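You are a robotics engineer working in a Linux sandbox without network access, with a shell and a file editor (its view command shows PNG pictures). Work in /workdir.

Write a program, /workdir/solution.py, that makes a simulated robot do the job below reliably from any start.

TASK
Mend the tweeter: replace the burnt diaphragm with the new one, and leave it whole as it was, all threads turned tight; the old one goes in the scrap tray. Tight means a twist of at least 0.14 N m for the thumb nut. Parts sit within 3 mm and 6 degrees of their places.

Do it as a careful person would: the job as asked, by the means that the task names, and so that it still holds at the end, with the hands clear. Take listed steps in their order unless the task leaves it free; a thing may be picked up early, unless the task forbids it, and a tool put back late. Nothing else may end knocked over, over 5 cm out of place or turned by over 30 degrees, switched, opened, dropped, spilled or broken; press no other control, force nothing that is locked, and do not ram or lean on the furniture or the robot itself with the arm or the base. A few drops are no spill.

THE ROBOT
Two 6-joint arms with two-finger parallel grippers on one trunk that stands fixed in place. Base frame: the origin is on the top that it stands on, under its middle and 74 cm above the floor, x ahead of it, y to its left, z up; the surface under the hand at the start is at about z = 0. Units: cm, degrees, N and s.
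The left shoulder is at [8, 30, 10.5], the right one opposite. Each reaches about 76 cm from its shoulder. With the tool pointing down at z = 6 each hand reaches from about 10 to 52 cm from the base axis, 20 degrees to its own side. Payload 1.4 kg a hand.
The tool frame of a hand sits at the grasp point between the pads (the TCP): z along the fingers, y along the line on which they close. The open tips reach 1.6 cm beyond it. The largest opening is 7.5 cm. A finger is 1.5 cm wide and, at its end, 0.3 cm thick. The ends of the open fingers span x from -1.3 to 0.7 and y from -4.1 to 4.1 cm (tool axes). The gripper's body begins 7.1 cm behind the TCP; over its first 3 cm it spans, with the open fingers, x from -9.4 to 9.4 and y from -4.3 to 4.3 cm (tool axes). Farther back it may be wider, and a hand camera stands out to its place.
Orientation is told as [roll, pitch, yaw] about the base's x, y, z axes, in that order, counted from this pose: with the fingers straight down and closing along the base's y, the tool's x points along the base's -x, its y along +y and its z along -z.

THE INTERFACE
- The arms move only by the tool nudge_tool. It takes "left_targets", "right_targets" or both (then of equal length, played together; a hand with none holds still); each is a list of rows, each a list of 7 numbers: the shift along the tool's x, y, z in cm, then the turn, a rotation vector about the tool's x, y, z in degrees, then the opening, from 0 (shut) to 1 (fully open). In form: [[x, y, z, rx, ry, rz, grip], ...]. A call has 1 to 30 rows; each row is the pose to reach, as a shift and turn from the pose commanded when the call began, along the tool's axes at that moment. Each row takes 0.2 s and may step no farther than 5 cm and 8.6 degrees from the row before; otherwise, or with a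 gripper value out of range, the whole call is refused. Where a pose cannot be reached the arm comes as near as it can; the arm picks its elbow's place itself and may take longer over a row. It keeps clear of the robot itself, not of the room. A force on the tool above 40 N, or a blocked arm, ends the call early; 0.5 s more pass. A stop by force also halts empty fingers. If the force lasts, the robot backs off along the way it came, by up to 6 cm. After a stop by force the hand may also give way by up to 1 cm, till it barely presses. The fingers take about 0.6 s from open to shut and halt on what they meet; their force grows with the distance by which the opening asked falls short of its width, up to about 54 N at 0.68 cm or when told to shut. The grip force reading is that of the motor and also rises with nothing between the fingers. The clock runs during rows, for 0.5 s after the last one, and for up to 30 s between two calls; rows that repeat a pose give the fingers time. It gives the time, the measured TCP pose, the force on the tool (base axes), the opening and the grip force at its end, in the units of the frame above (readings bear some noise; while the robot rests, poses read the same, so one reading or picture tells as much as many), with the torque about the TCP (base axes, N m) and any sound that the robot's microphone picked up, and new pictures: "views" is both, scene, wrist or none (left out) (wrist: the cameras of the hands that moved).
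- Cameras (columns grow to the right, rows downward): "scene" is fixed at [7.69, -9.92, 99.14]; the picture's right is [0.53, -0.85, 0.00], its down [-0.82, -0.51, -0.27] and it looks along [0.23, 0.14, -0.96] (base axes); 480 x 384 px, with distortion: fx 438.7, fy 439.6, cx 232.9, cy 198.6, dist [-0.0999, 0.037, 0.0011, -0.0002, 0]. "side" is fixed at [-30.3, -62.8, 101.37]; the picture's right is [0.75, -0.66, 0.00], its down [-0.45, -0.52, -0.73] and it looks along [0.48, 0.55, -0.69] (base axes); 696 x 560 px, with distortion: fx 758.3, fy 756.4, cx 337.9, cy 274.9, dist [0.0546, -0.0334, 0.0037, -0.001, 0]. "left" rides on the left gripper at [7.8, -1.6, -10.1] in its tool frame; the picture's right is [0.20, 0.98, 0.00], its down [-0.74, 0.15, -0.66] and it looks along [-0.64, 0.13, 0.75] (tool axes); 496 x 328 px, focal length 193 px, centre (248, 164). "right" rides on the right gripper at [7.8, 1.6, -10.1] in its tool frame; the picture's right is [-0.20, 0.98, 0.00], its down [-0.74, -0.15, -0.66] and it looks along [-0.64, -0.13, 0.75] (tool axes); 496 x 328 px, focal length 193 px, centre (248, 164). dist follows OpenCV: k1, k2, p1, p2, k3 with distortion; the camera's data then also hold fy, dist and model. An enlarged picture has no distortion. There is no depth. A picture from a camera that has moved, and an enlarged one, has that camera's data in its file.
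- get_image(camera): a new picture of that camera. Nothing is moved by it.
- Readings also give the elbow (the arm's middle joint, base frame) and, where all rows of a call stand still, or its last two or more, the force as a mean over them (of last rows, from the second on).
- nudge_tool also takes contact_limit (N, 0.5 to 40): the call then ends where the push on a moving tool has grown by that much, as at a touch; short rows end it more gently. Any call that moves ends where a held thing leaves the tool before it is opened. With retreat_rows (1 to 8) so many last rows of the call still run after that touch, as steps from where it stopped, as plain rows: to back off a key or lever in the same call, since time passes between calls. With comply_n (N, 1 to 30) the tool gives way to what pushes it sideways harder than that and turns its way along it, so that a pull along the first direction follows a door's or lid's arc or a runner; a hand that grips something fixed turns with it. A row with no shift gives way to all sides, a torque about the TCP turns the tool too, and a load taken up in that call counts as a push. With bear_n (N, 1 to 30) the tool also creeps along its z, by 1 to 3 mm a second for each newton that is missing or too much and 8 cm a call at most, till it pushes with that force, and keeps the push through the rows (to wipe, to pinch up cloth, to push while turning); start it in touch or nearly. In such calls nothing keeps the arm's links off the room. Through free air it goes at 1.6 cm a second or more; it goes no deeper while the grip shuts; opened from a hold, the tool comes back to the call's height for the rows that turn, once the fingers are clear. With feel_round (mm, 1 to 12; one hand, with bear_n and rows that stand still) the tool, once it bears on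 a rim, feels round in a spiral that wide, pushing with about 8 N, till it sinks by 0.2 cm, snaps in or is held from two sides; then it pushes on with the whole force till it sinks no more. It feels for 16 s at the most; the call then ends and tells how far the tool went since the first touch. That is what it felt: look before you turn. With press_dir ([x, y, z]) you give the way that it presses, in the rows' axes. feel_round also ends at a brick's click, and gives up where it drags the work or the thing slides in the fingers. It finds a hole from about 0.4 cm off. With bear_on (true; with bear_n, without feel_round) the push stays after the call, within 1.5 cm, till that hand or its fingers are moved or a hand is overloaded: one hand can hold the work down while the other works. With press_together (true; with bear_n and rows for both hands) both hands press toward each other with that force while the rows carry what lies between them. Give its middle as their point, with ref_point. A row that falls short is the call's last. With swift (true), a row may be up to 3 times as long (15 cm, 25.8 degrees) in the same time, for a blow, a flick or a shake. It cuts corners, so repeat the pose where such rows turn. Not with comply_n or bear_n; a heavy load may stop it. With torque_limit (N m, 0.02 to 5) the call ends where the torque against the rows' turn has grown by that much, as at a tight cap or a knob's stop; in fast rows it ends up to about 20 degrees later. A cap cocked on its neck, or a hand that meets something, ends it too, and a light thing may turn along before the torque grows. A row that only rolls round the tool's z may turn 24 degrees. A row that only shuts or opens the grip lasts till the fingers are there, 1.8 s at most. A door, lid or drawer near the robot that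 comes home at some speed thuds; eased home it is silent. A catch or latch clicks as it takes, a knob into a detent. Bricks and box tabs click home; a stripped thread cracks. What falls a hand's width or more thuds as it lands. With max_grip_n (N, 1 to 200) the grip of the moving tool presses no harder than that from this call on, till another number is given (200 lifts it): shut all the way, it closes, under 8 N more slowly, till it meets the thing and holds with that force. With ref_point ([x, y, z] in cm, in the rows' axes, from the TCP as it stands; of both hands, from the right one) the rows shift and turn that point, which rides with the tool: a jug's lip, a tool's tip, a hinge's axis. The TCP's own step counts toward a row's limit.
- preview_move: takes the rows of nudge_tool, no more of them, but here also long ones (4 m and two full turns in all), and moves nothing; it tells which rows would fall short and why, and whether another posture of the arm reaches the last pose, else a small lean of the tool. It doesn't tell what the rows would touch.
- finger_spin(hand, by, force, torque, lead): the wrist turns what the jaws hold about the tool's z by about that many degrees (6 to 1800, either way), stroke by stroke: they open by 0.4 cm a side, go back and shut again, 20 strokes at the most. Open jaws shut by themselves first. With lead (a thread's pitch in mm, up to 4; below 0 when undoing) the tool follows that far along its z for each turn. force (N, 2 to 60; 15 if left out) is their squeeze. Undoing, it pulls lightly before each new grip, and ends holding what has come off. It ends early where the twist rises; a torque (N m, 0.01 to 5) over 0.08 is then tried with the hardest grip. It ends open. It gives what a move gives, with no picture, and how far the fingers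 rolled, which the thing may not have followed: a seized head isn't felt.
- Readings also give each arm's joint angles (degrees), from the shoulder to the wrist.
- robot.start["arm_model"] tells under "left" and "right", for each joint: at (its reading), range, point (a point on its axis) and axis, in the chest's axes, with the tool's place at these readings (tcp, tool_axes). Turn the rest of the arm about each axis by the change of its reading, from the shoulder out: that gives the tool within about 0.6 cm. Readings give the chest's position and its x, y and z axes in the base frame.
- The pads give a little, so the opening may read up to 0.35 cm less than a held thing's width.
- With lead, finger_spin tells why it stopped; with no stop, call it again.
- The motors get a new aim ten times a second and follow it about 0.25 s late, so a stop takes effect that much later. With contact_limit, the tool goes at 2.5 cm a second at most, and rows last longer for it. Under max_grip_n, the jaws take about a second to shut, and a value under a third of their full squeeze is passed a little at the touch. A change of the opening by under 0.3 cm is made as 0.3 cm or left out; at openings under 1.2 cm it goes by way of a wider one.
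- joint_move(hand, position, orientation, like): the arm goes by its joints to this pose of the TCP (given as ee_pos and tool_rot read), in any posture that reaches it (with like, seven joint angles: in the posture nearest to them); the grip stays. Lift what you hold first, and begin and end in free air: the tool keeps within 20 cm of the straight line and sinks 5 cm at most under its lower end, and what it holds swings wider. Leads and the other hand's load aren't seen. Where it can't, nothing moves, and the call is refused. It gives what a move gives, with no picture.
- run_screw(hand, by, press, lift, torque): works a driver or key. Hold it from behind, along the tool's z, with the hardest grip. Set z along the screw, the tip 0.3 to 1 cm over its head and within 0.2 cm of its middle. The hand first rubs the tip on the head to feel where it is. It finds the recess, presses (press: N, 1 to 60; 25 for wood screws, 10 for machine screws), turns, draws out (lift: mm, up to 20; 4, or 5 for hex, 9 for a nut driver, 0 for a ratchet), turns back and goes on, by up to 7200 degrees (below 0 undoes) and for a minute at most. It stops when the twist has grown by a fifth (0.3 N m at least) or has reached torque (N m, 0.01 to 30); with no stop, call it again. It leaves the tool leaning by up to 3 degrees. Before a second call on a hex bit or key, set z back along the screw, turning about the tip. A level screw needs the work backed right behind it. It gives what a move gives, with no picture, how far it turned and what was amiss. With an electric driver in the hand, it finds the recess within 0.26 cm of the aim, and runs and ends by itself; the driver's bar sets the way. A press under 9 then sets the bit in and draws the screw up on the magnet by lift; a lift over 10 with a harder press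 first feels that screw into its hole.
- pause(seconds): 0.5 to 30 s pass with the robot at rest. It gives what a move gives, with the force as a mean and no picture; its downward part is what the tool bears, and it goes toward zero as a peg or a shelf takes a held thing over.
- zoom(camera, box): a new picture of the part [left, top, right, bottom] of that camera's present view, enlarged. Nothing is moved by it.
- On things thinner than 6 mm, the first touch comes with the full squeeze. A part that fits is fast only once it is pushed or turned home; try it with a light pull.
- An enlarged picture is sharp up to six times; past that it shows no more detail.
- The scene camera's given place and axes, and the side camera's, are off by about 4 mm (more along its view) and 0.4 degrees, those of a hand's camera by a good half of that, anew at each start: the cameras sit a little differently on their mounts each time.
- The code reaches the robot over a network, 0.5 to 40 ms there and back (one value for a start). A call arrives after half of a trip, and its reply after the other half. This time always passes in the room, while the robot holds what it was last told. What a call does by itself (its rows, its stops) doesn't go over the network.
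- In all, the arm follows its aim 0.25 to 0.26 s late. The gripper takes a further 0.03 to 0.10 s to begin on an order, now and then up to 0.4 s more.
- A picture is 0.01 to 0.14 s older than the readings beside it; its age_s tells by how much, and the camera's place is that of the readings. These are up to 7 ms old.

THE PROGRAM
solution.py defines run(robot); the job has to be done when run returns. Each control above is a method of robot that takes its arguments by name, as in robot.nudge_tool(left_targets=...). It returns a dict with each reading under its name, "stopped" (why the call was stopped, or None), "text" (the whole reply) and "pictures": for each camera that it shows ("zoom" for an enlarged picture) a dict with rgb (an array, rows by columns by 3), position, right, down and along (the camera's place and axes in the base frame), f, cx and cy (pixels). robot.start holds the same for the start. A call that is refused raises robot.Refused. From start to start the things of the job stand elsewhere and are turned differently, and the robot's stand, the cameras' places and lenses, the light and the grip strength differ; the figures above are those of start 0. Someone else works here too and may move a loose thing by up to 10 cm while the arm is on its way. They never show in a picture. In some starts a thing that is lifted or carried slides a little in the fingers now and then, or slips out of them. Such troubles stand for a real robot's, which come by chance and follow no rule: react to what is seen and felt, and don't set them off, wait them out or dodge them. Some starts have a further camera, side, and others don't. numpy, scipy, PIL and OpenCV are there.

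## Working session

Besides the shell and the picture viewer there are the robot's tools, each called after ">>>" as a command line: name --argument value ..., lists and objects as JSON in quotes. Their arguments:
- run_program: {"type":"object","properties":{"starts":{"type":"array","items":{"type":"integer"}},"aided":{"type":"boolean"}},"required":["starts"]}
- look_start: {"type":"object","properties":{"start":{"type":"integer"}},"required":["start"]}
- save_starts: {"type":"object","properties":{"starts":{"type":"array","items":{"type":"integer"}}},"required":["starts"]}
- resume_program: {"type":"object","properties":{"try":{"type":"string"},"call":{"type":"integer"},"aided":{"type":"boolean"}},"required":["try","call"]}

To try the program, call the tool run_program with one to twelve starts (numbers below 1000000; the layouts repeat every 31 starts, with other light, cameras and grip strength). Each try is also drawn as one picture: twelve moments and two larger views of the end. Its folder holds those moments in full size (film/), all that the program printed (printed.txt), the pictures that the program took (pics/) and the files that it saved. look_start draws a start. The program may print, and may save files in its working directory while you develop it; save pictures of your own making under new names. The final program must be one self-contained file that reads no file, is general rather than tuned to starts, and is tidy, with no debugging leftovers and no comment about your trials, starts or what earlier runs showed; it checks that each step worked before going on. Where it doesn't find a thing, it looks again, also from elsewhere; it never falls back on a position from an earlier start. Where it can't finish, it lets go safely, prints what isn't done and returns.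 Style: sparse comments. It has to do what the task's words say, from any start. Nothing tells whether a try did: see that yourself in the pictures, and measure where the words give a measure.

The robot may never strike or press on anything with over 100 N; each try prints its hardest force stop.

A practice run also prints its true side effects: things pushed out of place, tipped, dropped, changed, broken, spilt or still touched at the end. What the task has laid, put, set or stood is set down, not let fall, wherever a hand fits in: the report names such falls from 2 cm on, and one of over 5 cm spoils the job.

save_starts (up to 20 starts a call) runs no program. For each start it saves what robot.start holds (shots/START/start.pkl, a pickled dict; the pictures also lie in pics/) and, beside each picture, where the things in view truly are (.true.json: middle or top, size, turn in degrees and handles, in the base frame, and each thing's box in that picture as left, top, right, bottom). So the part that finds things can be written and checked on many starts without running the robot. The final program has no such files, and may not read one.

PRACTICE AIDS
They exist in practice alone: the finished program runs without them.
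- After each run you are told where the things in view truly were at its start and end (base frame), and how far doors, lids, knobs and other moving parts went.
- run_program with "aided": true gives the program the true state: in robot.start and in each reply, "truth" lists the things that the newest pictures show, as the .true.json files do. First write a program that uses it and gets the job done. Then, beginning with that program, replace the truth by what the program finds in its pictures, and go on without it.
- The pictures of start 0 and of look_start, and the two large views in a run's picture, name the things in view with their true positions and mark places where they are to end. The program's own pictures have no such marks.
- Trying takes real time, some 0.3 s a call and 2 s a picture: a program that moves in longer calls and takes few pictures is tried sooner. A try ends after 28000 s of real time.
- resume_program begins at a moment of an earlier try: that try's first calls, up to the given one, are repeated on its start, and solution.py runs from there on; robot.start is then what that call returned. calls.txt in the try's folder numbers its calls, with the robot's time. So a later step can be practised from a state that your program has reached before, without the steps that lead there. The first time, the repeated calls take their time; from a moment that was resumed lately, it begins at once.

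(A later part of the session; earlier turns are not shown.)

```bash
cd /workdir && cat src/a_geo.py src/dev.py src/b_vis.py
```

```text
"""Replace the burnt diaphragm of a horn tweeter. Units: cm, degrees, N."""
import cv2
import numpy as np


class Trouble(Exception):
    """A step that cannot be completed."""


# ---------------------------------------------------------------- poses

def turn(vec):
    return cv2.Rodrigues(np.radians(np.asarray(vec, float)))[0]


def angles(R):
    axis = np.array([R[2, 1] - R[1, 2], R[0, 2] - R[2, 0], R[1, 0] - R[0, 1]]) / 2
    sin, cos = np.linalg.norm(axis), (np.trace(R) - 1) / 2
    if sin < 1e-6 and cos < 0:
        return np.degrees(cv2.Rodrigues(R)[0].ravel())
    return np.degrees(axis * np.arctan2(sin, cos) / max(sin, 1e-12))


def pose(p=(0, 0, 0), R=None):
    T = np.eye(4)
    T[:3, 3] = p
    if R is not None:
        T[:3, :3] = R
    return T


def inv(T):
    return pose(-T[:3, :3].T @ T[:3, 3], T[:3, :3].T)


def apply(T, points):
    return np.asarray(points, float) @ T[:3, :3].T + T[:3, 3]


def between(A, B):
    """Shift and turn from pose A to pose B, in the outer frame's axes."""
    return np.r_[B[:3, 3] - A[:3, 3], angles(B[:3, :3] @ A[:3, :3].T)]


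def moved(T, step):
    step = np.asarray(step, float)
    return pose(T[:3, 3] + step[:3], turn(step[3:]) @ T[:3, :3] if len(step) > 3 else T[:3, :3])


def raised(T, rise):
    return moved(T, [0, 0, rise])


def upright(p, yaw=0.0):
    return pose(p, turn([0, 0, yaw]))


def downward(yaw, lean=0.0):
    """Tool axes with the fingers down, leant forward about the closing line."""
    return turn([0, 0, yaw]) @ turn([0, -lean, 0]) @ np.diag([-1.0, 1, -1])


def yaw_of(T):
    return np.degrees(np.arctan2(-T[0, 1], T[1, 1]))


def heading_of(T):
    return np.degrees(np.arctan2(T[1, 0] - T[0, 1], T[0, 0] + T[1, 1]))


def tilt_of(T):
    return np.degrees(np.arccos(np.clip(T[2, 2], -1, 1)))


def wrap(angle, period=360.0):
    return (angle + period / 2) % period - period / 2


def length(v):
    return float(np.linalg.norm(v))


class Chain:
    """The joints of one arm."""

    USED = [0, 1, 3, 4, 5, 6]

    def __init__(self, start, side):
        model = start['arm_model'][side]
        chest = pose(start['chest position'], np.array(start['chest axes']).T)
        self.home = np.array(model['at'])[self.USED]
        self.limits = np.array(model['range'])[self.USED]
        self.points = apply(chest, model['point'])[self.USED]
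        axes = np.array(model['axis'])[self.USED] @ chest[:3, :3].T
        self.axes = axes / np.linalg.norm(axes, axis=1, keepdims=True)
        self.tool = chest @ pose(model['tcp'], turn(angles(np.array(model['tool_axes']).T)))
        self.foot = self.points[0, :2]

    def links(self, q):
        """Tool pose, and the axis and a point of each joint."""
        T, axes, points = np.eye(4), [], []
        for axis, point, angle in zip(self.axes, self.points, q - self.home):
            axes.append(T[:3, :3] @ axis)
            points.append(apply(T, point))
            R = turn(axis * angle)
            T = T @ pose(point - R @ point, R)
        return T @ self.tool, np.array(axes), np.array(points)

    def forward(self, q):
        """Tool pose, and its change for each degree of each joint."""
        T, axes, points = self.links(q)
        return T, np.c_[np.radians(np.cross(axes, T[:3, 3] - points)), axes].T

    def solve(self, T):
        q = self.home.copy()
        dx, dy = T[:2, 3] - self.foot
        bearing = np.degrees(np.arctan2(dy, dx))
        q[0] = bearing * np.sign(self.axes[0, 2])
        q[5] = wrap(yaw_of(T) - bearing) * np.sign(self.axes[5, 2])
        for _ in range(25):
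            now, J = self.forward(q)
            miss = between(now, T)
            if length(miss) < 0.01:
                return q
            step = np.linalg.solve(J.T @ J + 1e-4 * np.eye(6), J.T @ miss)
            q = q + step * min(1, 20 / np.abs(step).max())
        return None

    def slack(self, q):
        """Degrees left to the nearest joint stop or to a stretched elbow."""
        if q is None:
            return -99.0
        return min((q - self.limits[:, 0]).min(), (self.limits[:, 1] - q).min(), (q[2] - 25) / 2)
import pickle, time, os
np.set_printoptions(precision=2, suppress=True, linewidth=220)
_LOG=[None]; _N=[0]; _T=[0.0]; _C=[0]
def log(*a):
    if _LOG[0] is None: _LOG[0]=open('log.txt','a')
    print('[%d %.0fs]'%(_C[0],_T[0]),*[('%.2f'%x if isinstance(x,(float,np.floating)) else x) for x in a],file=_LOG[0],flush=True)
def dev_call(rig,name,args):
    o=rig.state; _T[0]=o['time']
    sd=args.get('hand') or ('left' if 'left_targets' in args else 'right')
    known=('time','left_ee','left_tool','left_force','left_ft','left_finger','left_grip','left_joint a','left_elbow','right_ee','right_tool','right_force','right_ft','right_finger','right_grip','right_joint a','right_elbow','chest','left joints allow','right joints allow')
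    extra=[l for l in o['text'].split('\n') if not l.startswith(known)]
    a={k:v for k,v in args.items() if k not in ('views','hand') and 'targets' not in k}
    r=args.get(sd+'_targets')
    log('    .',name[:6],sd[0],'' if r is None else '%d>%s'%(len(r),np.array(r[-1])),a or '','p',np.array(o[sd+'_ee_pos']),np.array(o[sd+'_tool_rot']),'F',o[sd+'_force'],'Tz',o[sd+'_ft_torque'][2],'gap',o[sd+'_finger_gap'],o[sd+'_gripper_force'],'q',o[sd+'_joint angles'][4],o[sd+'_joint angles'][6],o['stopped'] or '',' | '.join(extra))
def snap(view,name,*data):
    im=view.rgb[:,:,::-1].copy(); im[(cv2.morphologyEx(view.hidden,cv2.MORPH_GRADIENT,np.ones((2,2)))>0)]=(255,0,255)
    L=getattr(view,'last',None)
    if L:
        for p,g in zip(L['uv'],L['good']): cv2.circle(im,tuple(int(x) for x in np.clip(p,-1e4,1e4)*16),14,(0,255,0) if g else (0,0,255),-1,cv2.LINE_AA,4)
    _N[0]+=1; fn='s%03d_%s'%(_N[0],name); cv2.imwrite(fn+'.jpg',im)
    if data:
        d=dict(view.__dict__); d.pop('image'); pickle.dump((d,data),open(fn+'.pkl','wb'))
    return fn
class Counted:
    def __init__(s,r): s._r=r; s.start=r.start; s.Refused=r.Refused
    def __getattr__(s,n):
        f=getattr(s._r,n)
        def g(**k):
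            _C[0]+=1; return f(**k)
        return g
def truth(rig,*names,cams=('scene','side')):
    out=[]
    for c in cams:
        if c not in rig.lenses: continue
        for t in rig.robot.get_image(camera=c).get('truth',[]):
            if 'centre' in t and any(n in t['name'] for n in names):
                x=(t['name'],t['centre'],t['yaw'],t['tilt'])
                if x not in out: out.append(x)
    log('TRUTH',out); return out
def side_shot(rig,p,r,name):
    for c in ('scene','side'):
        if c in rig.lenses:
            X=apply(inv(rig.lenses[c].pose),p); snap(rig.enlarge(c,[X-[r,r,0],X+[r,r,0]]),name+c)
def checkpoint(job,tag):
    job.rig.call('pause',seconds=.5)
    f=open('cp_%s_%d.pkl'%(tag,_C[0]),'wb'); Pick(f).dump((job,_C[0],_N[0])); f.close(); log('R checkpoint',tag,_C[0])
def restore(robot,blob):
    import base64, io
    job,_C[0],_N[0]=Unpick(io.BytesIO(base64.b64decode(blob))).load()
    job.rig.robot=Counted(robot); job.rig.state=robot.start; job.rig.call('pause',seconds=.5)
    return job
class Pick(pickle.Pickler):
    def persistent_id(s,o):
        if isinstance(o,type) and o.__name__ in globals() and o.__module__==Pick.__module__: return o.__name__
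        if isinstance(o,Counted) or (isinstance(o,dict) and 'left_ee_pos' in o) or (isinstance(o,np.ndarray) and o.size>150000): return 'None'
        for n in ('BURNT','FRESH','NUT','COVER'):
            if o is globals().get(n): return n
class Unpick(pickle.Unpickler):
    def persistent_load(s,n): return globals().get(n)
def dev_step(job):
    if job.tray is not None: checkpoint(job,'s')


# ---------------------------------------------------------------- shapes
# A shape is a list of upright cylinders: x, y, radius, bottom, top, material.

BLUE, BRASS, RED, PLATE, IRON, STEEL, COPPER, SOOT = range(8)
BOARD_Z, PLATE_Z, BOSS_Z, STUD_Z = 1.1, 6.7, 8.9, 10.0
STUDS = np.array([[4.6 * np.cos(a), 4.6 * np.sin(a), 0] for a in np.radians([0, 120, 240])])


def drum(radius, bottom, top, material, bevel=0.0, at=(0, 0, 0)):
    x, y, z = at
    rows = [[x, y, radius, z + bottom + bevel, z + top - bevel, material]]
    if bevel:
        rows.append([x, y, radius - bevel, z + bottom, z + top, material])
    return rows


def lifted(shape, at):
    x, y, z = at
    return (np.array(shape) + [x, y, 0, z, z, 0]).tolist()


NUT = drum(0.98, 0.45, 1.4, BRASS, 0.05) + drum(0.65, 0, 0.5, BRASS) + drum(0.3, -0.003, 1.403, SOOT)
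COVER = (drum(3.825, -0.1, 2.25, BLUE, 0.1) + drum(1.5, 2.2, 3.6, BLUE, 0.1)
         + [row for stud in STUDS for row in drum(0.925, -0.05, 2.2, BLUE, 0.05, stud)])
MAGNET = drum(5.565, PLATE_Z - 0.02, PLATE_Z, PLATE) + drum(5.62, 5.9, 6.6, IRON) + drum(5.88, 3.95, 6.0, IRON, 0.1)
POSTS = [row for stud in STUDS for row in drum(0.22, PLATE_Z, STUD_Z, STEEL, 0, stud)]
SEAT = drum(2.35, PLATE_Z, PLATE_Z + 0.003, SOOT)
BURNT = drum(2.87, 0, 0.89, RED) + drum(2.15, -0.6, 0.1, COPPER) + drum(1.0, 0.5, 1.3, RED)
FRESH = BURNT[:2] + drum(2.2, 0.8, 0.893, STEEL) + drum(1.0, 0.5, 1.3, STEEL)
TRAY = np.array([12.5, 10.5])
TRAY_FLOOR, TRAY_RIM = 0.4, 2.6
TRAY_WALLS = [[x, y, 0.45, 0, TRAY_RIM, BRASS] for x in np.linspace(-5.9, 5.9, 13) for y in np.linspace(-4.9, 4.9, 11)
              if abs(x) > 5.8 or abs(y) > 4.8]
FINGER_EDGES = [((0.57, 0.67, -0.6), (0.57, 0.33, 1.3), 14), ((0.55, 0.25, 1.6), (0.46, 0.02, 1.6), 4),
                ((0.46, 0, 1.5), (-0.51, 0, 1.5), 8), ((-0.51, 0, 1.5), (-2.74, 0, -1), 10)]
FINGER_SLICES = [(1.6, -0.5, 0.57, 0.3), (-0.7, -2.5, 0.6, 0.7), (-5.6, -7.0, 1.3, 2.8)]
PALM = [(x, y, z) for x in (-9.6, -2) for y in (-5.2, 5.2) for z in (-5.6, -9)]
TIP = 1.6


# ---------------------------------------------------------------- vision

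CELL = 0.25
GRID = np.dstack(np.mgrid[6:62:CELL, -54:54:CELL])


def tint(image, material):
    """How much each colour looks like that material's."""
    def excess(a, b):
        return (image[..., a] - image[..., b]) / (image[..., a] + image[..., b] + 20)

    if material == RED:
        return excess(0, 1) - excess(1, 2)
    return excess(2, 0) if material == BLUE else excess(1, 2)


def around(point, radius, height=1.0):
    a = np.linspace(0, 2 * np.pi, 8, endpoint=False)
    return np.asarray(point) + [(radius * np.cos(k), radius * np.sin(k), z) for k in a for z in (-height, height)]


def sample(image, uv, mode=cv2.INTER_LINEAR):
    uv = uv.astype(np.float32)
    return cv2.remap(image, uv[..., 0], uv[..., 1], mode, borderMode=cv2.BORDER_REPLICATE)


def cast(shape, origin, rays):
    """Depth and material (-1 for none) of what each ray meets first."""
    ox, oy = origin[0] - shape[:, 0], origin[1] - shape[:, 1]
    a = (rays[:, :2] ** 2).sum(1, keepdims=True) + 1e-12
    b = rays[:, :1] * ox + rays[:, 1:2] * oy
    disc = b * b - a * (ox * ox + oy * oy - shape[:, 2] ** 2)
    root = np.sqrt(np.maximum(disc, 0))
    dz = np.where(np.abs(rays[:, 2:]) < 1e-9, 1e-9, rays[:, 2:])
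    low, high = (shape[:, 3] - origin[2]) / dz, (shape[:, 4] - origin[2]) / dz
    enter = np.maximum((-b - root) / a, np.minimum(low, high))
    leave = np.minimum((-b + root) / a, np.maximum(low, high))
    depth = np.where((disc > 0) & (enter < leave) & (enter > 0), enter, np.inf)
    first, depth = depth.argmin(1), depth.min(1)
    return depth, np.where(np.isfinite(depth), shape[first, 5], -1).astype(int)


class View:
    """One picture. Poses of shapes are given in the camera's frame."""

    def __init__(self, picture):
        self.rgb = picture['rgb']
        self.size = np.array(self.rgb.shape[1::-1])
        self.f = np.array([picture['f'], picture.get('fy', picture['f'])])
        self.centre = np.array([picture['cx'], picture['cy']]) - 0.5
        self.dist = picture.get('dist')
        axes = np.array([picture['right'], picture['down'], picture['along']], float).T
        u, _, vt = np.linalg.svd(axes)
        self.pose = pose(picture['position'], u @ vt)
        self.image = cv2.GaussianBlur(self.rgb.astype(np.float32), (0, 0), 0.9)
        self.hidden = np.zeros(self.rgb.shape[:2], np.uint8)

    def pixels(self, points):
        xy = points[..., :2] / np.maximum(points[..., 2:], 0.5)
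        if self.dist is not None:
            k1, k2, p1, p2, k3 = self.dist
            x, y = xy[..., 0], xy[..., 1]
            r2 = np.minimum(x * x + y * y, 2.0)
            gain = 1 + r2 * (k1 + r2 * (k2 + r2 * k3))
            xy = np.stack([x * gain + 2 * p1 * x * y + p2 * (r2 + 2 * x * x),
                           y * gain + 2 * p2 * x * y + p1 * (r2 + 2 * y * y)], -1)
        return xy * self.f + self.centre

    def rays(self, uv):
        return np.c_[(uv - self.centre) / self.f, np.ones(len(uv))]

    def shows(self, uv, border=3):
        inside = ((uv >= border) & (uv < self.size - 1 - border)).all(-1)
        col, row = np.moveaxis(np.clip(uv, 0, self.size - 1).astype(int), -1, 0)
        return inside & (self.hidden[row, col] == 0)

    def hide(self, points, grow):
        patch = np.zeros_like(self.hidden)
        hull = cv2.convexHull(np.int32(np.clip(self.pixels(points), -20000, 20000)))
        cv2.fillConvexPoly(patch, hull, 1)
        cv2.polylines(patch, [hull], True, 1, max(1, int(2 * grow * self.f[0] / 13)))
        self.hidden |= patch

    def hide_shape(self, shape, T, grow=0.15):
        a = np.linspace(0, 2 * np.pi, 25)
        for x, y, r, bottom, top, _ in shape:
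            ring = np.c_[x + r * np.cos(a), y + r * np.sin(a)]
            self.hide(apply(T, np.r_[np.c_[ring, 0 * a + bottom], np.c_[ring, 0 * a + top]]), grow)

    def outline(self, shape, T, spacing=5):
        """Points of the shape where the material changes as seen from here."""
        eye = inv(T)[:3, 3]
        points, tangents, materials = [], [], []
        for x, y, r, bottom, top, material in shape:
            far = length(eye - [x, y, top])
            density = self.f[0] / far / spacing
            a = np.linspace(0, 2 * np.pi, int(np.clip(2 * np.pi * r * density, 8, 200)), endpoint=False)
            for z in (bottom, top):
                points.append(np.c_[x + r * np.cos(a), y + r * np.sin(a), 0 * a + z])
                tangents.append(np.c_[-np.sin(a), np.cos(a), 0 * a])
            aside = np.hypot(eye[0] - x, eye[1] - y)
            n = int((top - bottom) * density * aside / far) if aside > 1.05 * r else 0
            for sign in (-1, 1) if n else ():
                a = np.arctan2(eye[1] - y, eye[0] - x) + sign * np.arccos(r / aside)
                z = bottom + (np.arange(n) + 0.5) / n * (top - bottom)
                points.append(np.c_[0 * z + x + r * np.cos(a), 0 * z + y + r * np.sin(a), z])
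                tangents.append(np.tile([0, 0, 1.0], (n, 1)))
            materials += [int(material)] * (sum(map(len, points)) - len(materials))
        P, along, own = np.vstack(points), np.vstack(tangents), np.array(materials)
        X = apply(T, P)
        keep = self.shows(self.pixels(X)) & (X[:, 2] > 1)
        P, along, own, X = P[keep], along[keep], own[keep], X[keep]
        uv = self.pixels(X)
        along = self.pixels(apply(T, P + 0.001 * along)) - uv
        N = along[:, ::-1] * [1, -1] / (np.linalg.norm(along, axis=1, keepdims=True) + 1e-12)
        (da, ma), (db, mb), (_, ma2), (_, mb2) = [
            cast(shape, eye, self.rays(uv + d * N) @ T[:3, :3]) for d in (0.1, -0.1, 2.5, -2.5)]
        flip = (ma == own) & (mb != own)
        N[flip] *= -1
        inner, outer = np.where(flip, ma, mb), np.where(flip, mb, ma)
        near, behind = np.where(flip, da, db), np.where(flip, db, da)
        keep = ((inner == own) & (outer != own) & (ma == ma2) & (mb == mb2)
                & (np.abs(near - X[:, 2]) < 0.8) & (behind > X[:, 2] - 0.05))
        return P[keep], uv[keep], N[keep], own[keep], outer[keep]

    def edges(self, uv, N, own, outer, reach):
        """Offset along each normal to the likeliest edge, and whether there is one."""
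        steps = np.arange(-reach - 3, reach + 4.0)
        line = uv[:, None] + steps[:, None] * N[:, None]
        across = (N[:, ::-1] * [1, -1])[:, None]
        profile = sum(sample(self.image, line + k * across) for k in (-1.5, 0, 1.5)) / 3
        a, b = (profile[:, :-6] + profile[:, 1:-5]) / 2, (profile[:, 5:-1] + profile[:, 6:]) / 2
        ratio = np.log((a + 20) / (b + 20))
        score = 0.15 * np.linalg.norm(ratio, axis=2) + 0.6 * ratio.std(2)
        for material in (RED, BRASS, BLUE):
            drop = tint(a, material) - tint(b, material)
            score = np.where((own == material)[:, None], drop, np.where((outer == material)[:, None], -drop, score))
        score = (np.minimum(score, 0.25) + 0.05 * score) * self.shows(line[:, 3:-3], 2)
        rows = np.arange(len(uv))
        best = (score * (1 - 0.3 * (steps[3:-3] / reach) ** 2)).argmax(1)
        change = a[rows, best] - b[rows, best]
        slope = np.maximum(((profile[:, :-1] - profile[:, 1:]) * change[:, None]).sum(2), 0)
        window = best[:, None] + np.arange(6)
        weight = slope[rows[:, None], window] ** 2 + 1e-9
        return (weight * (steps[window] + 0.5)).sum(1) / weight.sum(1), score[rows, best] > 0.05

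    def fit(self, shape, T, spread, reaches, pivot=(0, 0, 0), prior=None):
        """Pose at which the shape's outline lies on the picture's edges, and the share that does.

        spread: how far it may be from the prior, along and about the shape's axes.
        """
        shape = np.array(shape) - [pivot[0], pivot[1], 0, pivot[2], pivot[2], 0]
        prior = (T if prior is None else prior) @ pose(pivot)
        T = T @ pose(pivot)
        stiffness = 3 / np.asarray(spread, float) ** 2
        share = 0.0
        for reach in reaches:
            P, uv, N, own, outer = self.outline(shape, T)
            if len(P) < 12:
                return T @ inv(pose(pivot)), 0.0
            offset, found = self.edges(uv, N, own, outer, reach)
            coloured = (own <= RED) | ((outer >= 0) & (outer <= RED))
            trust = found * np.where(coloured, 1, 0.2 if reach > 5 else 0.6)
            goal = uv + offset[:, None] * N
            for k in range(4):
                X = apply(T, P)
                miss = ((goal - self.pixels(X)) * N).sum(1)
                g = (np.c_[N, -(N * X[:, :2]).sum(1) / X[:, 2]] * self.f[0] / X[:, 2:]) @ T[:3, :3]
                J = np.c_[g, np.radians(np.cross(P, g))]
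                weight = trust / (max(0.7, reach / 3 * 0.8 ** k) ** 2 + miss ** 2)
                back = between(np.eye(4), inv(T) @ prior)
                step = np.linalg.solve(J.T @ (weight[:, None] * J) + np.diag(stiffness),
                                       J.T @ (weight * miss) + stiffness * back)
                T = T @ pose(step[:3], turn(step[3:]))
            share = (found & (np.abs(miss) < 1.8)).mean()
            self.last=dict(uv=self.pixels(apply(T,P)),good=found & (np.abs(miss) < 1.8),miss=miss,found=found,own=own,P=P)  #DEV
        return T @ inv(pose(pivot)), share

    def colour_map(self, material):
        level, gain = {BLUE: (-0.025, 12), BRASS: (0.3, 10), RED: (0.06, 15)}[material]
        return np.clip((tint(self.image, material) - level) * gain, -1, 1) * (self.hidden == 0)

    def slide(self, shape, T, material, reach, pivot=(0, 0, 0), cell=4):
        """The pose shifted across the view to where the shape covers most of its colour."""
        depth = apply(T, pivot)[2]
        n = int(min(reach * self.f[0] / depth, 300) / cell)
        cols, rows = self.size // cell
        y, x = np.mgrid[-n:rows + n, -n:cols + n]
        rays = self.rays(np.c_[x.ravel(), y.ravel()] * cell + (cell - 1) / 2) @ T[:3, :3]
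        stencil = cast(np.array(shape), inv(T)[:3, 3], rays)[1].reshape(x.shape) == material
        colour = cv2.resize(np.float32(self.colour_map(material)), (cols, rows), interpolation=cv2.INTER_AREA)
        score = cv2.matchTemplate(np.float32(stencil), colour, cv2.TM_CCORR)
        row, col = np.unravel_index(score.argmax(), score.shape)
        return moved(T, np.array([n - col, n - row, 0]) * cell * depth / self.f[0])

    def match(self, shape, guesses, material, reach, spread, pivot, slack=0.5):
        """The best fit, in the base's frame, from poses that are known to within reach at their height."""
        results, eye, camera = [], self.pose[:3, 3], inv(self.pose)
        for guess in guesses:
            middle = apply(guess, pivot)
            T = self.slide(shape, camera @ guess, material, reach, pivot) if reach else camera @ guess
            ray = apply(self.pose @ T, pivot) - eye
            T = camera @ moved(guess, eye + ray * (middle[2] - eye[2]) / min(ray[2], -1) - middle)
            reaches = np.geomspace(np.clip(slack * self.f[0] / length(ray), 6, 30), 3, 7).round().astype(int)
            results.append(self.fit(shape, T, spread, reaches, pivot))
        T, share = max(results, key=lambda result: result[1])
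        self.fit(shape, T, [.001] * 6, (3,), pivot)  #DEV
        return self.pose @ T, share

    def from_above(self, z):
        """The picture laid on the bench's grid at this height, and the cells that it shows."""
        X = apply(inv(self.pose), np.dstack([GRID, np.full(GRID.shape[:2], z)]))
        uv = self.pixels(X)
        return sample(self.image, uv), self.shows(uv) & (X[..., 2] > 2)

    def patches(self, material, z, stencils, least):
        """Contrast, place and stencil's number of each patch that stands out in this colour, best first."""
        image, shown = self.from_above(z)
        shown = np.float32(shown)
        values = np.clip(tint(image, material), -0.3, 0.45) * shown
        scores = []
        for stencil in stencils:
            means, enough = [], True
            for area in np.float32(stencil):
                count = cv2.filter2D(shown, -1, area, borderType=cv2.BORDER_CONSTANT)
                means.append(cv2.filter2D(values, -1, area, borderType=cv2.BORDER_CONSTANT) / np.maximum(count, 1))
                enough = enough & (count > 0.4 * area.sum())
            scores.append((means[0] - means[1]) * enough)
        which, score, found = np.argmax(scores, 0), np.max(scores, 0), []
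        while score.max() > least and len(found) < 5:
            cell = np.unravel_index(score.argmax(), score.shape)
            found.append((score[cell], np.r_[GRID[cell], z], which[cell]))
            score[np.linalg.norm(GRID - GRID[cell], axis=2) < len(stencils[0][0]) * CELL / 2] = 0
        return found

    def like(self, sample_cells):
        """The cells of the board's level that have the colour of these, and those that are shown."""
        image, shown = self.from_above(BOARD_Z)
        if (shown & sample_cells).sum() < 100:
            return shown & False, shown & False
        colour = np.dstack([tint(image, BLUE), tint(image, RED)])
        alike = np.abs(colour - np.median(colour[shown & sample_cells], 0)) < [0.09, 0.06]
        return shown & alike.all(2), shown


def cells(reach):
    steps = np.arange(-int(reach / CELL), int(reach / CELL) + 1) * CELL
    return np.meshgrid(steps, steps, indexing='ij')


def round_stencil(inner, outer, margin):
    """The cells of a ring, and those around it."""
    r = np.hypot(*cells(outer + margin + 1.2))
    return (r >= inner) & (r <= outer), (r > outer + margin) & (r < outer + margin + 1.2)


def tray_stencil(heading):
    x, y = cells(10.5)
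    cos, sin = np.cos(np.radians(heading)), np.sin(np.radians(heading))
    out = np.maximum(np.abs(x * cos + y * sin) - TRAY[0] / 2, np.abs(y * cos - x * sin) - TRAY[1] / 2)
    return (out < 0) & (out > -2.5), (out > 0) & (out < 2)


TRAY_HEADINGS = np.arange(0, 180, 7.5)
TRAY_STENCILS = [tray_stencil(heading) for heading in TRAY_HEADINGS]
```

```bash
cd /workdir && cat src/c_arm.py src/d_move.py src/e_parts.py
```

```text
# ---------------------------------------------------------------- arms

MOUNTS = {'left': pose([7.83, -1.62, -10.07], turn([-34.345, -27.975, 74.704])),
          'right': pose([7.82, 1.62, -10.07], turn([-29.494, -36.257, 96.824]))}
OPEN = 7.5


class Rig:
    """The robot with its latest readings."""

    def __init__(self, robot):
        self.robot = robot
        self.state = robot.start
        self.lenses = {name: View(picture) for name, picture in robot.start['pictures'].items()}

    def call(self, name, **args):
        self.state = getattr(self.robot, name)(**args)
        dev_call(self, name, args)  #DEV
        return self.state

    def picture(self, camera):
        return View(self.robot.get_image(camera=camera)['pictures'][camera])

    def enlarge(self, camera, points):
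        """An enlarged picture that holds these points of the camera's frame."""
        lens = self.lenses[camera]
        uv = np.clip(lens.pixels(np.asarray(points, float)), 0, lens.size)
        size = lens.size * np.clip(((uv.max(0) - uv.min(0)) / lens.size).max(), 1 / 6, 0.98)
        corner = np.clip((uv.max(0) + uv.min(0) - size) / 2, 0, lens.size - size)
        box = [int(k) for k in (*corner, *(corner + size))]
        return View(self.robot.zoom(camera=camera, box=box)['pictures']['zoom'])


class FixedCamera:
    def __init__(self, rig, name):
        self.rig, self.name = rig, name

    def look(self, points=None):
        if points is None:
            return self.rig.picture(self.name)
        return self.rig.enlarge(self.name, apply(inv(self.rig.lenses[self.name].pose), points))


class Arm:
    """One arm. Its poses are true ones: the readings, corrected by what its camera has seen."""

    def __init__(self, rig, side):
        self.rig, self.side = rig, side
        self.chain = Chain(rig.robot.start, side)
        self.mount = MOUNTS[side]
        self.state, self.reading = None, None
        self.bias = (rig.lenses[side].pose @ inv(self.mount))[:3, 3] - self.value('ee_pos')
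        self.opening = OPEN
        self.sightings = []
        self.error = np.zeros(9)
        self.rest = np.zeros(6)
        self.calibrated = False
        self.load = None

    def value(self, name):
        return np.array(self.rig.state[f'{self.side}_{name}'], float)

    @property
    def gap(self):
        return float(self.value('finger_gap'))

    @property
    def joints(self):
        return self.value('joint angles')[Chain.USED]

    @property
    def read(self):
        if self.state is not self.rig.state:
            roll, pitch, yaw = self.value('tool_rot')
            R = turn([0, 0, yaw]) @ turn([0, pitch, 0]) @ turn([roll, 0, 0]) @ downward(0)
            self.state, self.reading = self.rig.state, pose(self.value('ee_pos') + self.bias, R)
        return self.reading

    def modelled(self, q, error):
        """True minus read pose, from the joints' zero errors and a shift of the arm's foot."""
        miss = between(self.chain.forward(q)[0], self.chain.forward(q + error[:6])[0])
        return miss + np.r_[error[6:], 0, 0, 0]

    def offset(self, q):
        miss = self.modelled(q, self.error)
        if self.sightings:
            apart = (q - self.sightings[-1][0]) / [15, 15, 15, 20, 20, 70]
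            miss = miss + self.rest * np.exp(-apart @ apart)
        return miss

    @property
    def pose(self):
        return moved(self.read, self.offset(self.joints))

    @property
    def eye(self):
        return self.pose @ self.mount

    def learn(self, true):
        """Take in a true pose that was seen at the present readings."""
        q, miss = self.joints, between(self.read, true)
        self.sightings = [s for s in self.sightings if np.abs(s[0] - q).max() > 4] + [(q, miss)]
        weight = 1 / np.array([0.1, 0.1, 0.1, 0.35, 0.35, 0.3])
        for _ in range(2):
            rows = [np.diag(1 / np.array([1.5, 1.2, 1.2, 2.5, 2.5, 3, 0.6, 0.6, 0.4]))]
            sides = [-rows[0] @ self.error]
            for at, seen in self.sightings:
                J = self.chain.forward(at + self.error[:6])[1]
                rows.append(weight[:, None] * np.c_[J, np.eye(6)[:, :3]])
                sides.append(weight * (seen - self.modelled(at, self.error)))
            self.error = self.error + np.linalg.lstsq(np.vstack(rows), np.concatenate(sides), rcond=None)[0]
        self.rest = miss - self.modelled(q, self.error)

    def joints_for(self, T):
        q = self.chain.solve(moved(T, -self.error[6:]))
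        return None if q is None else q - self.error[:6]

    def slack(self, T):
        return self.chain.slack(self.joints_for(T))

    def pose_for(self, q):
        return moved(self.chain.forward(q + self.error[:6])[0], self.error[6:])

    def reading_for(self, T):
        q = self.joints_for(T)
        return moved(T, -self.offset(self.joints if q is None else q))

    def bearing(self, point):
        dx, dy = point[:2] - self.chain.foot
        return np.degrees(np.arctan2(dy, dx))

    def play(self, steps, openings=(), **options):
        """Rows of shift and turn in the base's axes, from where the hand is. Tells what stopped them."""
        R, rows = self.read[:3, :3], []
        for k, step in enumerate(steps):
            self.opening = openings[k] if k < len(openings) else self.opening
            rows.append([*map(float, np.r_[step[:3] @ R, step[3:] @ R]), float(self.opening / OPEN)])
        stopped = self.rig.call('nudge_tool', views='none', **{f'{self.side}_targets': rows}, **options)['stopped']
        if self.load and (stopped or self.gap < self.load.width - 0.4):
            self.rig.call('pause', seconds=1.0)
            if self.gap < 0.6:
                part, self.load = self.load, None
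                part.held = None
                raise Trouble(f'the {part.name} slipped out of the fingers')
        return stopped

    def follow(self, path, openings=(), **options):
        """Along these poses, the first of which is taken to be the present one."""
        readings = [self.reading_for(T) for T in path]
        return self.play([between(readings[0], T) for T in readings[1:]], openings, **options)

    def shift(self, step, pace=2.0, **options):
        step = np.r_[step, np.zeros(6 - len(step))]
        rows = int(max(length(step[:3]) / pace, length(step[3:]) / 8)) + 1
        calls = (rows - 1) // 20 + 1
        n = -(-rows // calls)
        return any(self.play([step / calls * k / n for k in range(1, n + 1)], **options) for _ in range(calls))

    def settle(self, goal, within=0.08, turned=0.6, tries=5, pace=2.0):
        """Straight to a pose, corrected until the hand rests there."""
        for _ in range(tries):
            miss = between(self.pose, goal)
            if length(miss[:3]) < within and length(miss[3:]) < turned:
                return True
            if self.shift(miss, pace):
                return False
        return length(between(self.pose, goal)[:3]) < within + 0.15

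    def press(self, force, rows=3, **options):
        """Straight down until the hand bears with this force."""
        down = [float(k) for k in -self.pose[2, :3]]
        return self.play([np.zeros(6)] * rows, bear_n=force, press_dir=down, **options)

    def fingers(self, opening, **options):
        self.play([np.zeros(6)] * 2, [opening], **options)
        return self.gap

    def look(self, points=None, grow=0.12):
        """A picture of these points, the hand marked as hiding what lies behind it."""
        view = (self.rig.picture(self.side) if points is None
                else self.rig.enlarge(self.side, apply(inv(self.eye), points)))
        self.state, self.reading = self.rig.state, view.pose @ inv(MOUNTS[self.side])
        for sign in (-1, 1):
            slices = [[(x, sign * (self.gap / 2 + y), z) for x in (far, near) for y in (0, thick)]
                      for z, far, near, thick in FINGER_SLICES]
            for a, b in zip(slices, slices[1:]):
                view.hide(apply(inv(self.mount), a + b), grow)
        view.hide(apply(inv(self.mount), PALM), grow)
        view.pose = self.eye
        return view

    def find_fingertips(self):
        """Correct the camera's place on the hand by the outlines of the open fingers."""
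        to_camera = inv(MOUNTS[self.side])
        points = np.vstack([np.linspace(a, b, n + 2)[1:-1] for a, b, n in FINGER_EDGES]) + [0, self.gap / 2, 0]
        along = np.vstack([np.tile(np.subtract(b, a), (n, 1)) for a, b, n in FINGER_EDGES])
        fingers, shifts = [], []
        for sign in (-1, 1):
            X = apply(to_camera, points * [1, sign, 1])
            view = self.rig.enlarge(self.side, np.r_[X + 0.6, X - 0.6])
            uv = view.pixels(X)
            N = view.pixels(X + 0.001 * (along * [1, sign, 1]) @ to_camera[:3, :3].T) - uv
            N = sign * N[:, ::-1] * [-1, 1] / np.linalg.norm(N, axis=1, keepdims=True)
            bright = np.log(view.image.max(2) + 10)
            slope = np.dstack([cv2.Sobel(bright, cv2.CV_32F, 1, 0), cv2.Sobel(bright, cv2.CV_32F, 0, 1)]) / 8
            grid = np.mgrid[-70:71:2, -70:71:2].reshape(2, -1).T
            rise = (sample(cv2.GaussianBlur(slope, (0, 0), 2), uv[:, None] + grid) * N[:, None]).sum(2)
            score = np.clip(rise, -0.03, 0.03).sum(0)
            shifts.append((score.max(), grid[score.argmax()] * X[:, 2].mean() / view.f[0]))
            fingers.append((view, X, N, slope))
        shift = np.r_[max(shifts, key=lambda s: s[0])[1], 0]
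        for reach in (20, 14, 9, 5, 3, 3):
            steps = np.arange(-reach, reach + 0.1, 0.25)
            rows, misses, found = [], [], []
            for view, X, N, slope in fingers:
                X = X + shift
                rise = (sample(slope, view.pixels(X)[:, None] + steps[:, None] * N[:, None]) * N[:, None]).sum(2)
                rows.append(np.c_[N, -(N * X[:, :2]).sum(1) / X[:, 2]] * view.f[0] / X[:, 2:])
                misses.append(steps[rise.argmax(1)])
                found.append(rise.max(1) > 0.015)
            J, miss, found = np.vstack(rows), np.concatenate(misses), np.concatenate(found)
            step = np.zeros(3)
            for _ in range(5):
                weight = found / (max(0.7, reach / 4) ** 2 + (miss - J @ step) ** 2)
                step = np.linalg.solve(J.T @ (weight[:, None] * J) + np.eye(3), J.T @ (weight * miss))
            shift += step
        share = (found & (np.abs(miss) < 1.5)).reshape(2, -1).mean(1).min()
        log('tips', self.side, shift, share)  #DEV
        if share > 0.6 and length(shift) < 1.3:
            self.mount = inv(moved(to_camera, shift))
            self.calibrated = True
        return self.calibrated


# ---------------------------------------------------------------- room to move

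def block(x, y, z, spacing):
    axes = [np.linspace(a, b, int((b - a) / spacing) + 2) for a, b in (x, y, z)]
    grid = np.stack(np.meshgrid(*axes), -1).reshape(-1, 3)
    return grid[((grid == grid.min(0)) | (grid == grid.max(0))).any(1)]


def finger_points():
    points = []
    for a, b, n in zip(FINGER_SLICES, FINGER_SLICES[1:], (7, 9)):
        for z, far, near, thick in np.linspace(a, b, n):
            points += [(x, y, z) for x in np.linspace(far, near, 7) for y in (0, thick)]
    return np.array(points)


LOOSE_Z = 4.2
FINGER = finger_points()
BODY = np.r_[block((-9.4, 1.5), (-4.5, 4.5), (-13, -5.6), 2), block((6, 9.5), (-3.3, 3.3), (-12, -8.3), 1.7)]


def hand_points(gap):
    finger = FINGER + [0, gap / 2, 0]
    return np.r_[finger, finger * [1, -1, 1], BODY]


def hide_arm(view, arm, q):
    """Mark what the arm hides in a fixed camera's picture at these joint angles."""
    T, _, joints = arm.chain.links(q)
    balls = [np.r_[around(joint, 5.5, 3), around(joint, 3, 5.5)] for joint in joints]
    for points in [*map(np.vstack, zip(balls, balls[1:])), np.r_[balls[-1], apply(T, hand_points(OPEN))]]:
        view.hide(apply(inv(view.pose), points), 0)


def shape_points(shape):
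    a = np.linspace(0, 2 * np.pi, 16, endpoint=False)
    return np.array([(x + r * np.cos(k), y + r * np.sin(k), z)
                     for x, y, r, bottom, top, _ in shape for z in (bottom, top) for k in a])


def distance(points, drums):
    """Least distance from the points to these upright cylinders."""
    aside = np.hypot(points[:, :1] - drums[:, 0], points[:, 1:2] - drums[:, 1]) - drums[:, 2]
    above = points[:, 2:] - drums[:, 4]
    return float(np.where((aside > 0) & (above > 0), np.hypot(aside, above), np.maximum(aside, above)).min())


def placed(shape, T):
    """Upright cylinders that hold the shape where it stands."""
    shape = np.array(shape, float)
    ends = np.stack([apply(T, shape[:, [0, 1, k]]) for k in (3, 4)])
    radius = np.hypot(shape[:, 2], np.linalg.norm(ends[1, :, :2] - ends[0, :, :2], axis=1) / 2)
    rise = shape[:, 2] * np.hypot(T[2, 0], T[2, 1])
    return np.c_[ends.mean(0)[:, :2], radius, ends[..., 2].min(0) - rise, ends[..., 2].max(0) + rise]


def within_reach(arm, T):
    """The pose, leant outward as far as the arm needs."""
    out = np.radians(arm.bearing(T[:3, 3]))
    for lean in range(0, 45, 3):
        leant = moved(T, [0, 0, 0, lean * np.sin(out), -lean * np.cos(out), 0])
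        if arm.slack(leant) > 2:
            return leant
    return None


def line(A, B, pace):
    step = between(A, B)
    n = int(max(length(step[:3]) / pace, length(step[3:]) / 7.5)) + 1
    return [moved(A, step * k / n) for k in range(1, n + 1)]


def route(arm, goal, room, pace):
    """Poses to the goal by the lowest way that is free and passes over all loose things."""
    start = arm.pose
    margin = min(1.0, room(start), room(goal)) - 0.2
    for height in np.arange(min(start[2, 3], goal[2, 3]), 32, 0.75):
        a, b = [T if T[2, 3] >= height else within_reach(arm, raised(T, height - T[2, 3])) for T in (start, goal)]
        if a is None or b is None or min(room(a, LOOSE_Z), room(b, LOOSE_Z)) < 1.2:
            continue
        qa, qb = arm.joints_for(a), arm.joints_for(b)
        if qa is None or qb is None:
            continue
        middle = [arm.pose_for(q) for q in np.linspace(qa, qb, len(line(a, b, 0.8 * pace)) + 1)]
        if any(room(T, LOOSE_Z) < 1.1 for T in middle):
            continue
        knots = [start, *middle, goal]
        path = [T for A, B in zip(knots, knots[1:]) if length(between(A, B)) > 0.05 for T in line(A, B, pace)]
        if all(room(T) >= margin for T in path):
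            return [start, *path]
    return None


# ---------------------------------------------------------------- parts

PITCH, THREAD = 0.08, 0.5


class Part:
    """A loose part. Its frame lies in the face on which it sits on the tweeter.

    width, spread, force: of the fingers on it, around it, and their squeeze.
    tips, grip: heights of the fingertips and of the grasp; foot: how far it reaches below its frame.
    depth: how far it slides into its seat.
    """

    def __init__(self, name, shape, material, seat, width, spread, force, tips, grip, depth, foot=0.0):
        self.name, self.shape, self.material, self.seat = name, shape, material, pose(seat)
        self.width, self.spread, self.force = width, spread, force
        self.tips, self.grip, self.depth, self.foot = tips, grip, depth, foot
        self.points = shape_points(shape)
        self.radius = np.hypot(*self.points[:, :2].T).max()
        self.pivot = (0, 0, self.points[:, 2].max() * 0.6)
        self.pose, self.held = self.seat, None
        self.mounted, self.tight = True, False
        self.misses = 0

    def poised(self, T, yaw):
        """T, turned so that the hand that holds the part there has this yaw."""
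        return T @ upright((0, 0, 0), yaw - yaw_of(T @ inv(self.held)))

    def grasp(self, T, yaw, lean):
        """Tool pose that holds the part standing at T."""
        if self.held is not None:
            return self.poised(T, yaw) @ inv(self.held)
        cos, sin = np.cos(np.radians(lean)), np.sin(np.radians(lean))
        R = T[:3, :3] @ downward(yaw - heading_of(T), lean)
        inside = [-0.05, 0, TIP - (self.grip - self.tips - 0.6 * sin) / cos]
        return pose(apply(T, [0, 0, self.grip]) - R @ inside, R)


def thumb_nut(k):
    return Part(f'thumb nut {k + 1}', NUT, BRASS, STUDS[k] + [0, 0, BOSS_Z],
                width=1.8, spread=3.2, force=30, tips=0.36, grip=0.95, depth=0.6)


def diaphragm(name, shape):
    return Part(name, shape, RED, (0, 0, PLATE_Z),
                width=5.6, spread=6.9, force=20, tips=0.15, grip=0.6, depth=0.6, foot=0.6)


def back_cover():
    return Part('back cover', COVER, BLUE, (0, 0, PLATE_Z),
                width=3.0, spread=4.8, force=45, tips=2.5, grip=3.15, depth=3.3)
```

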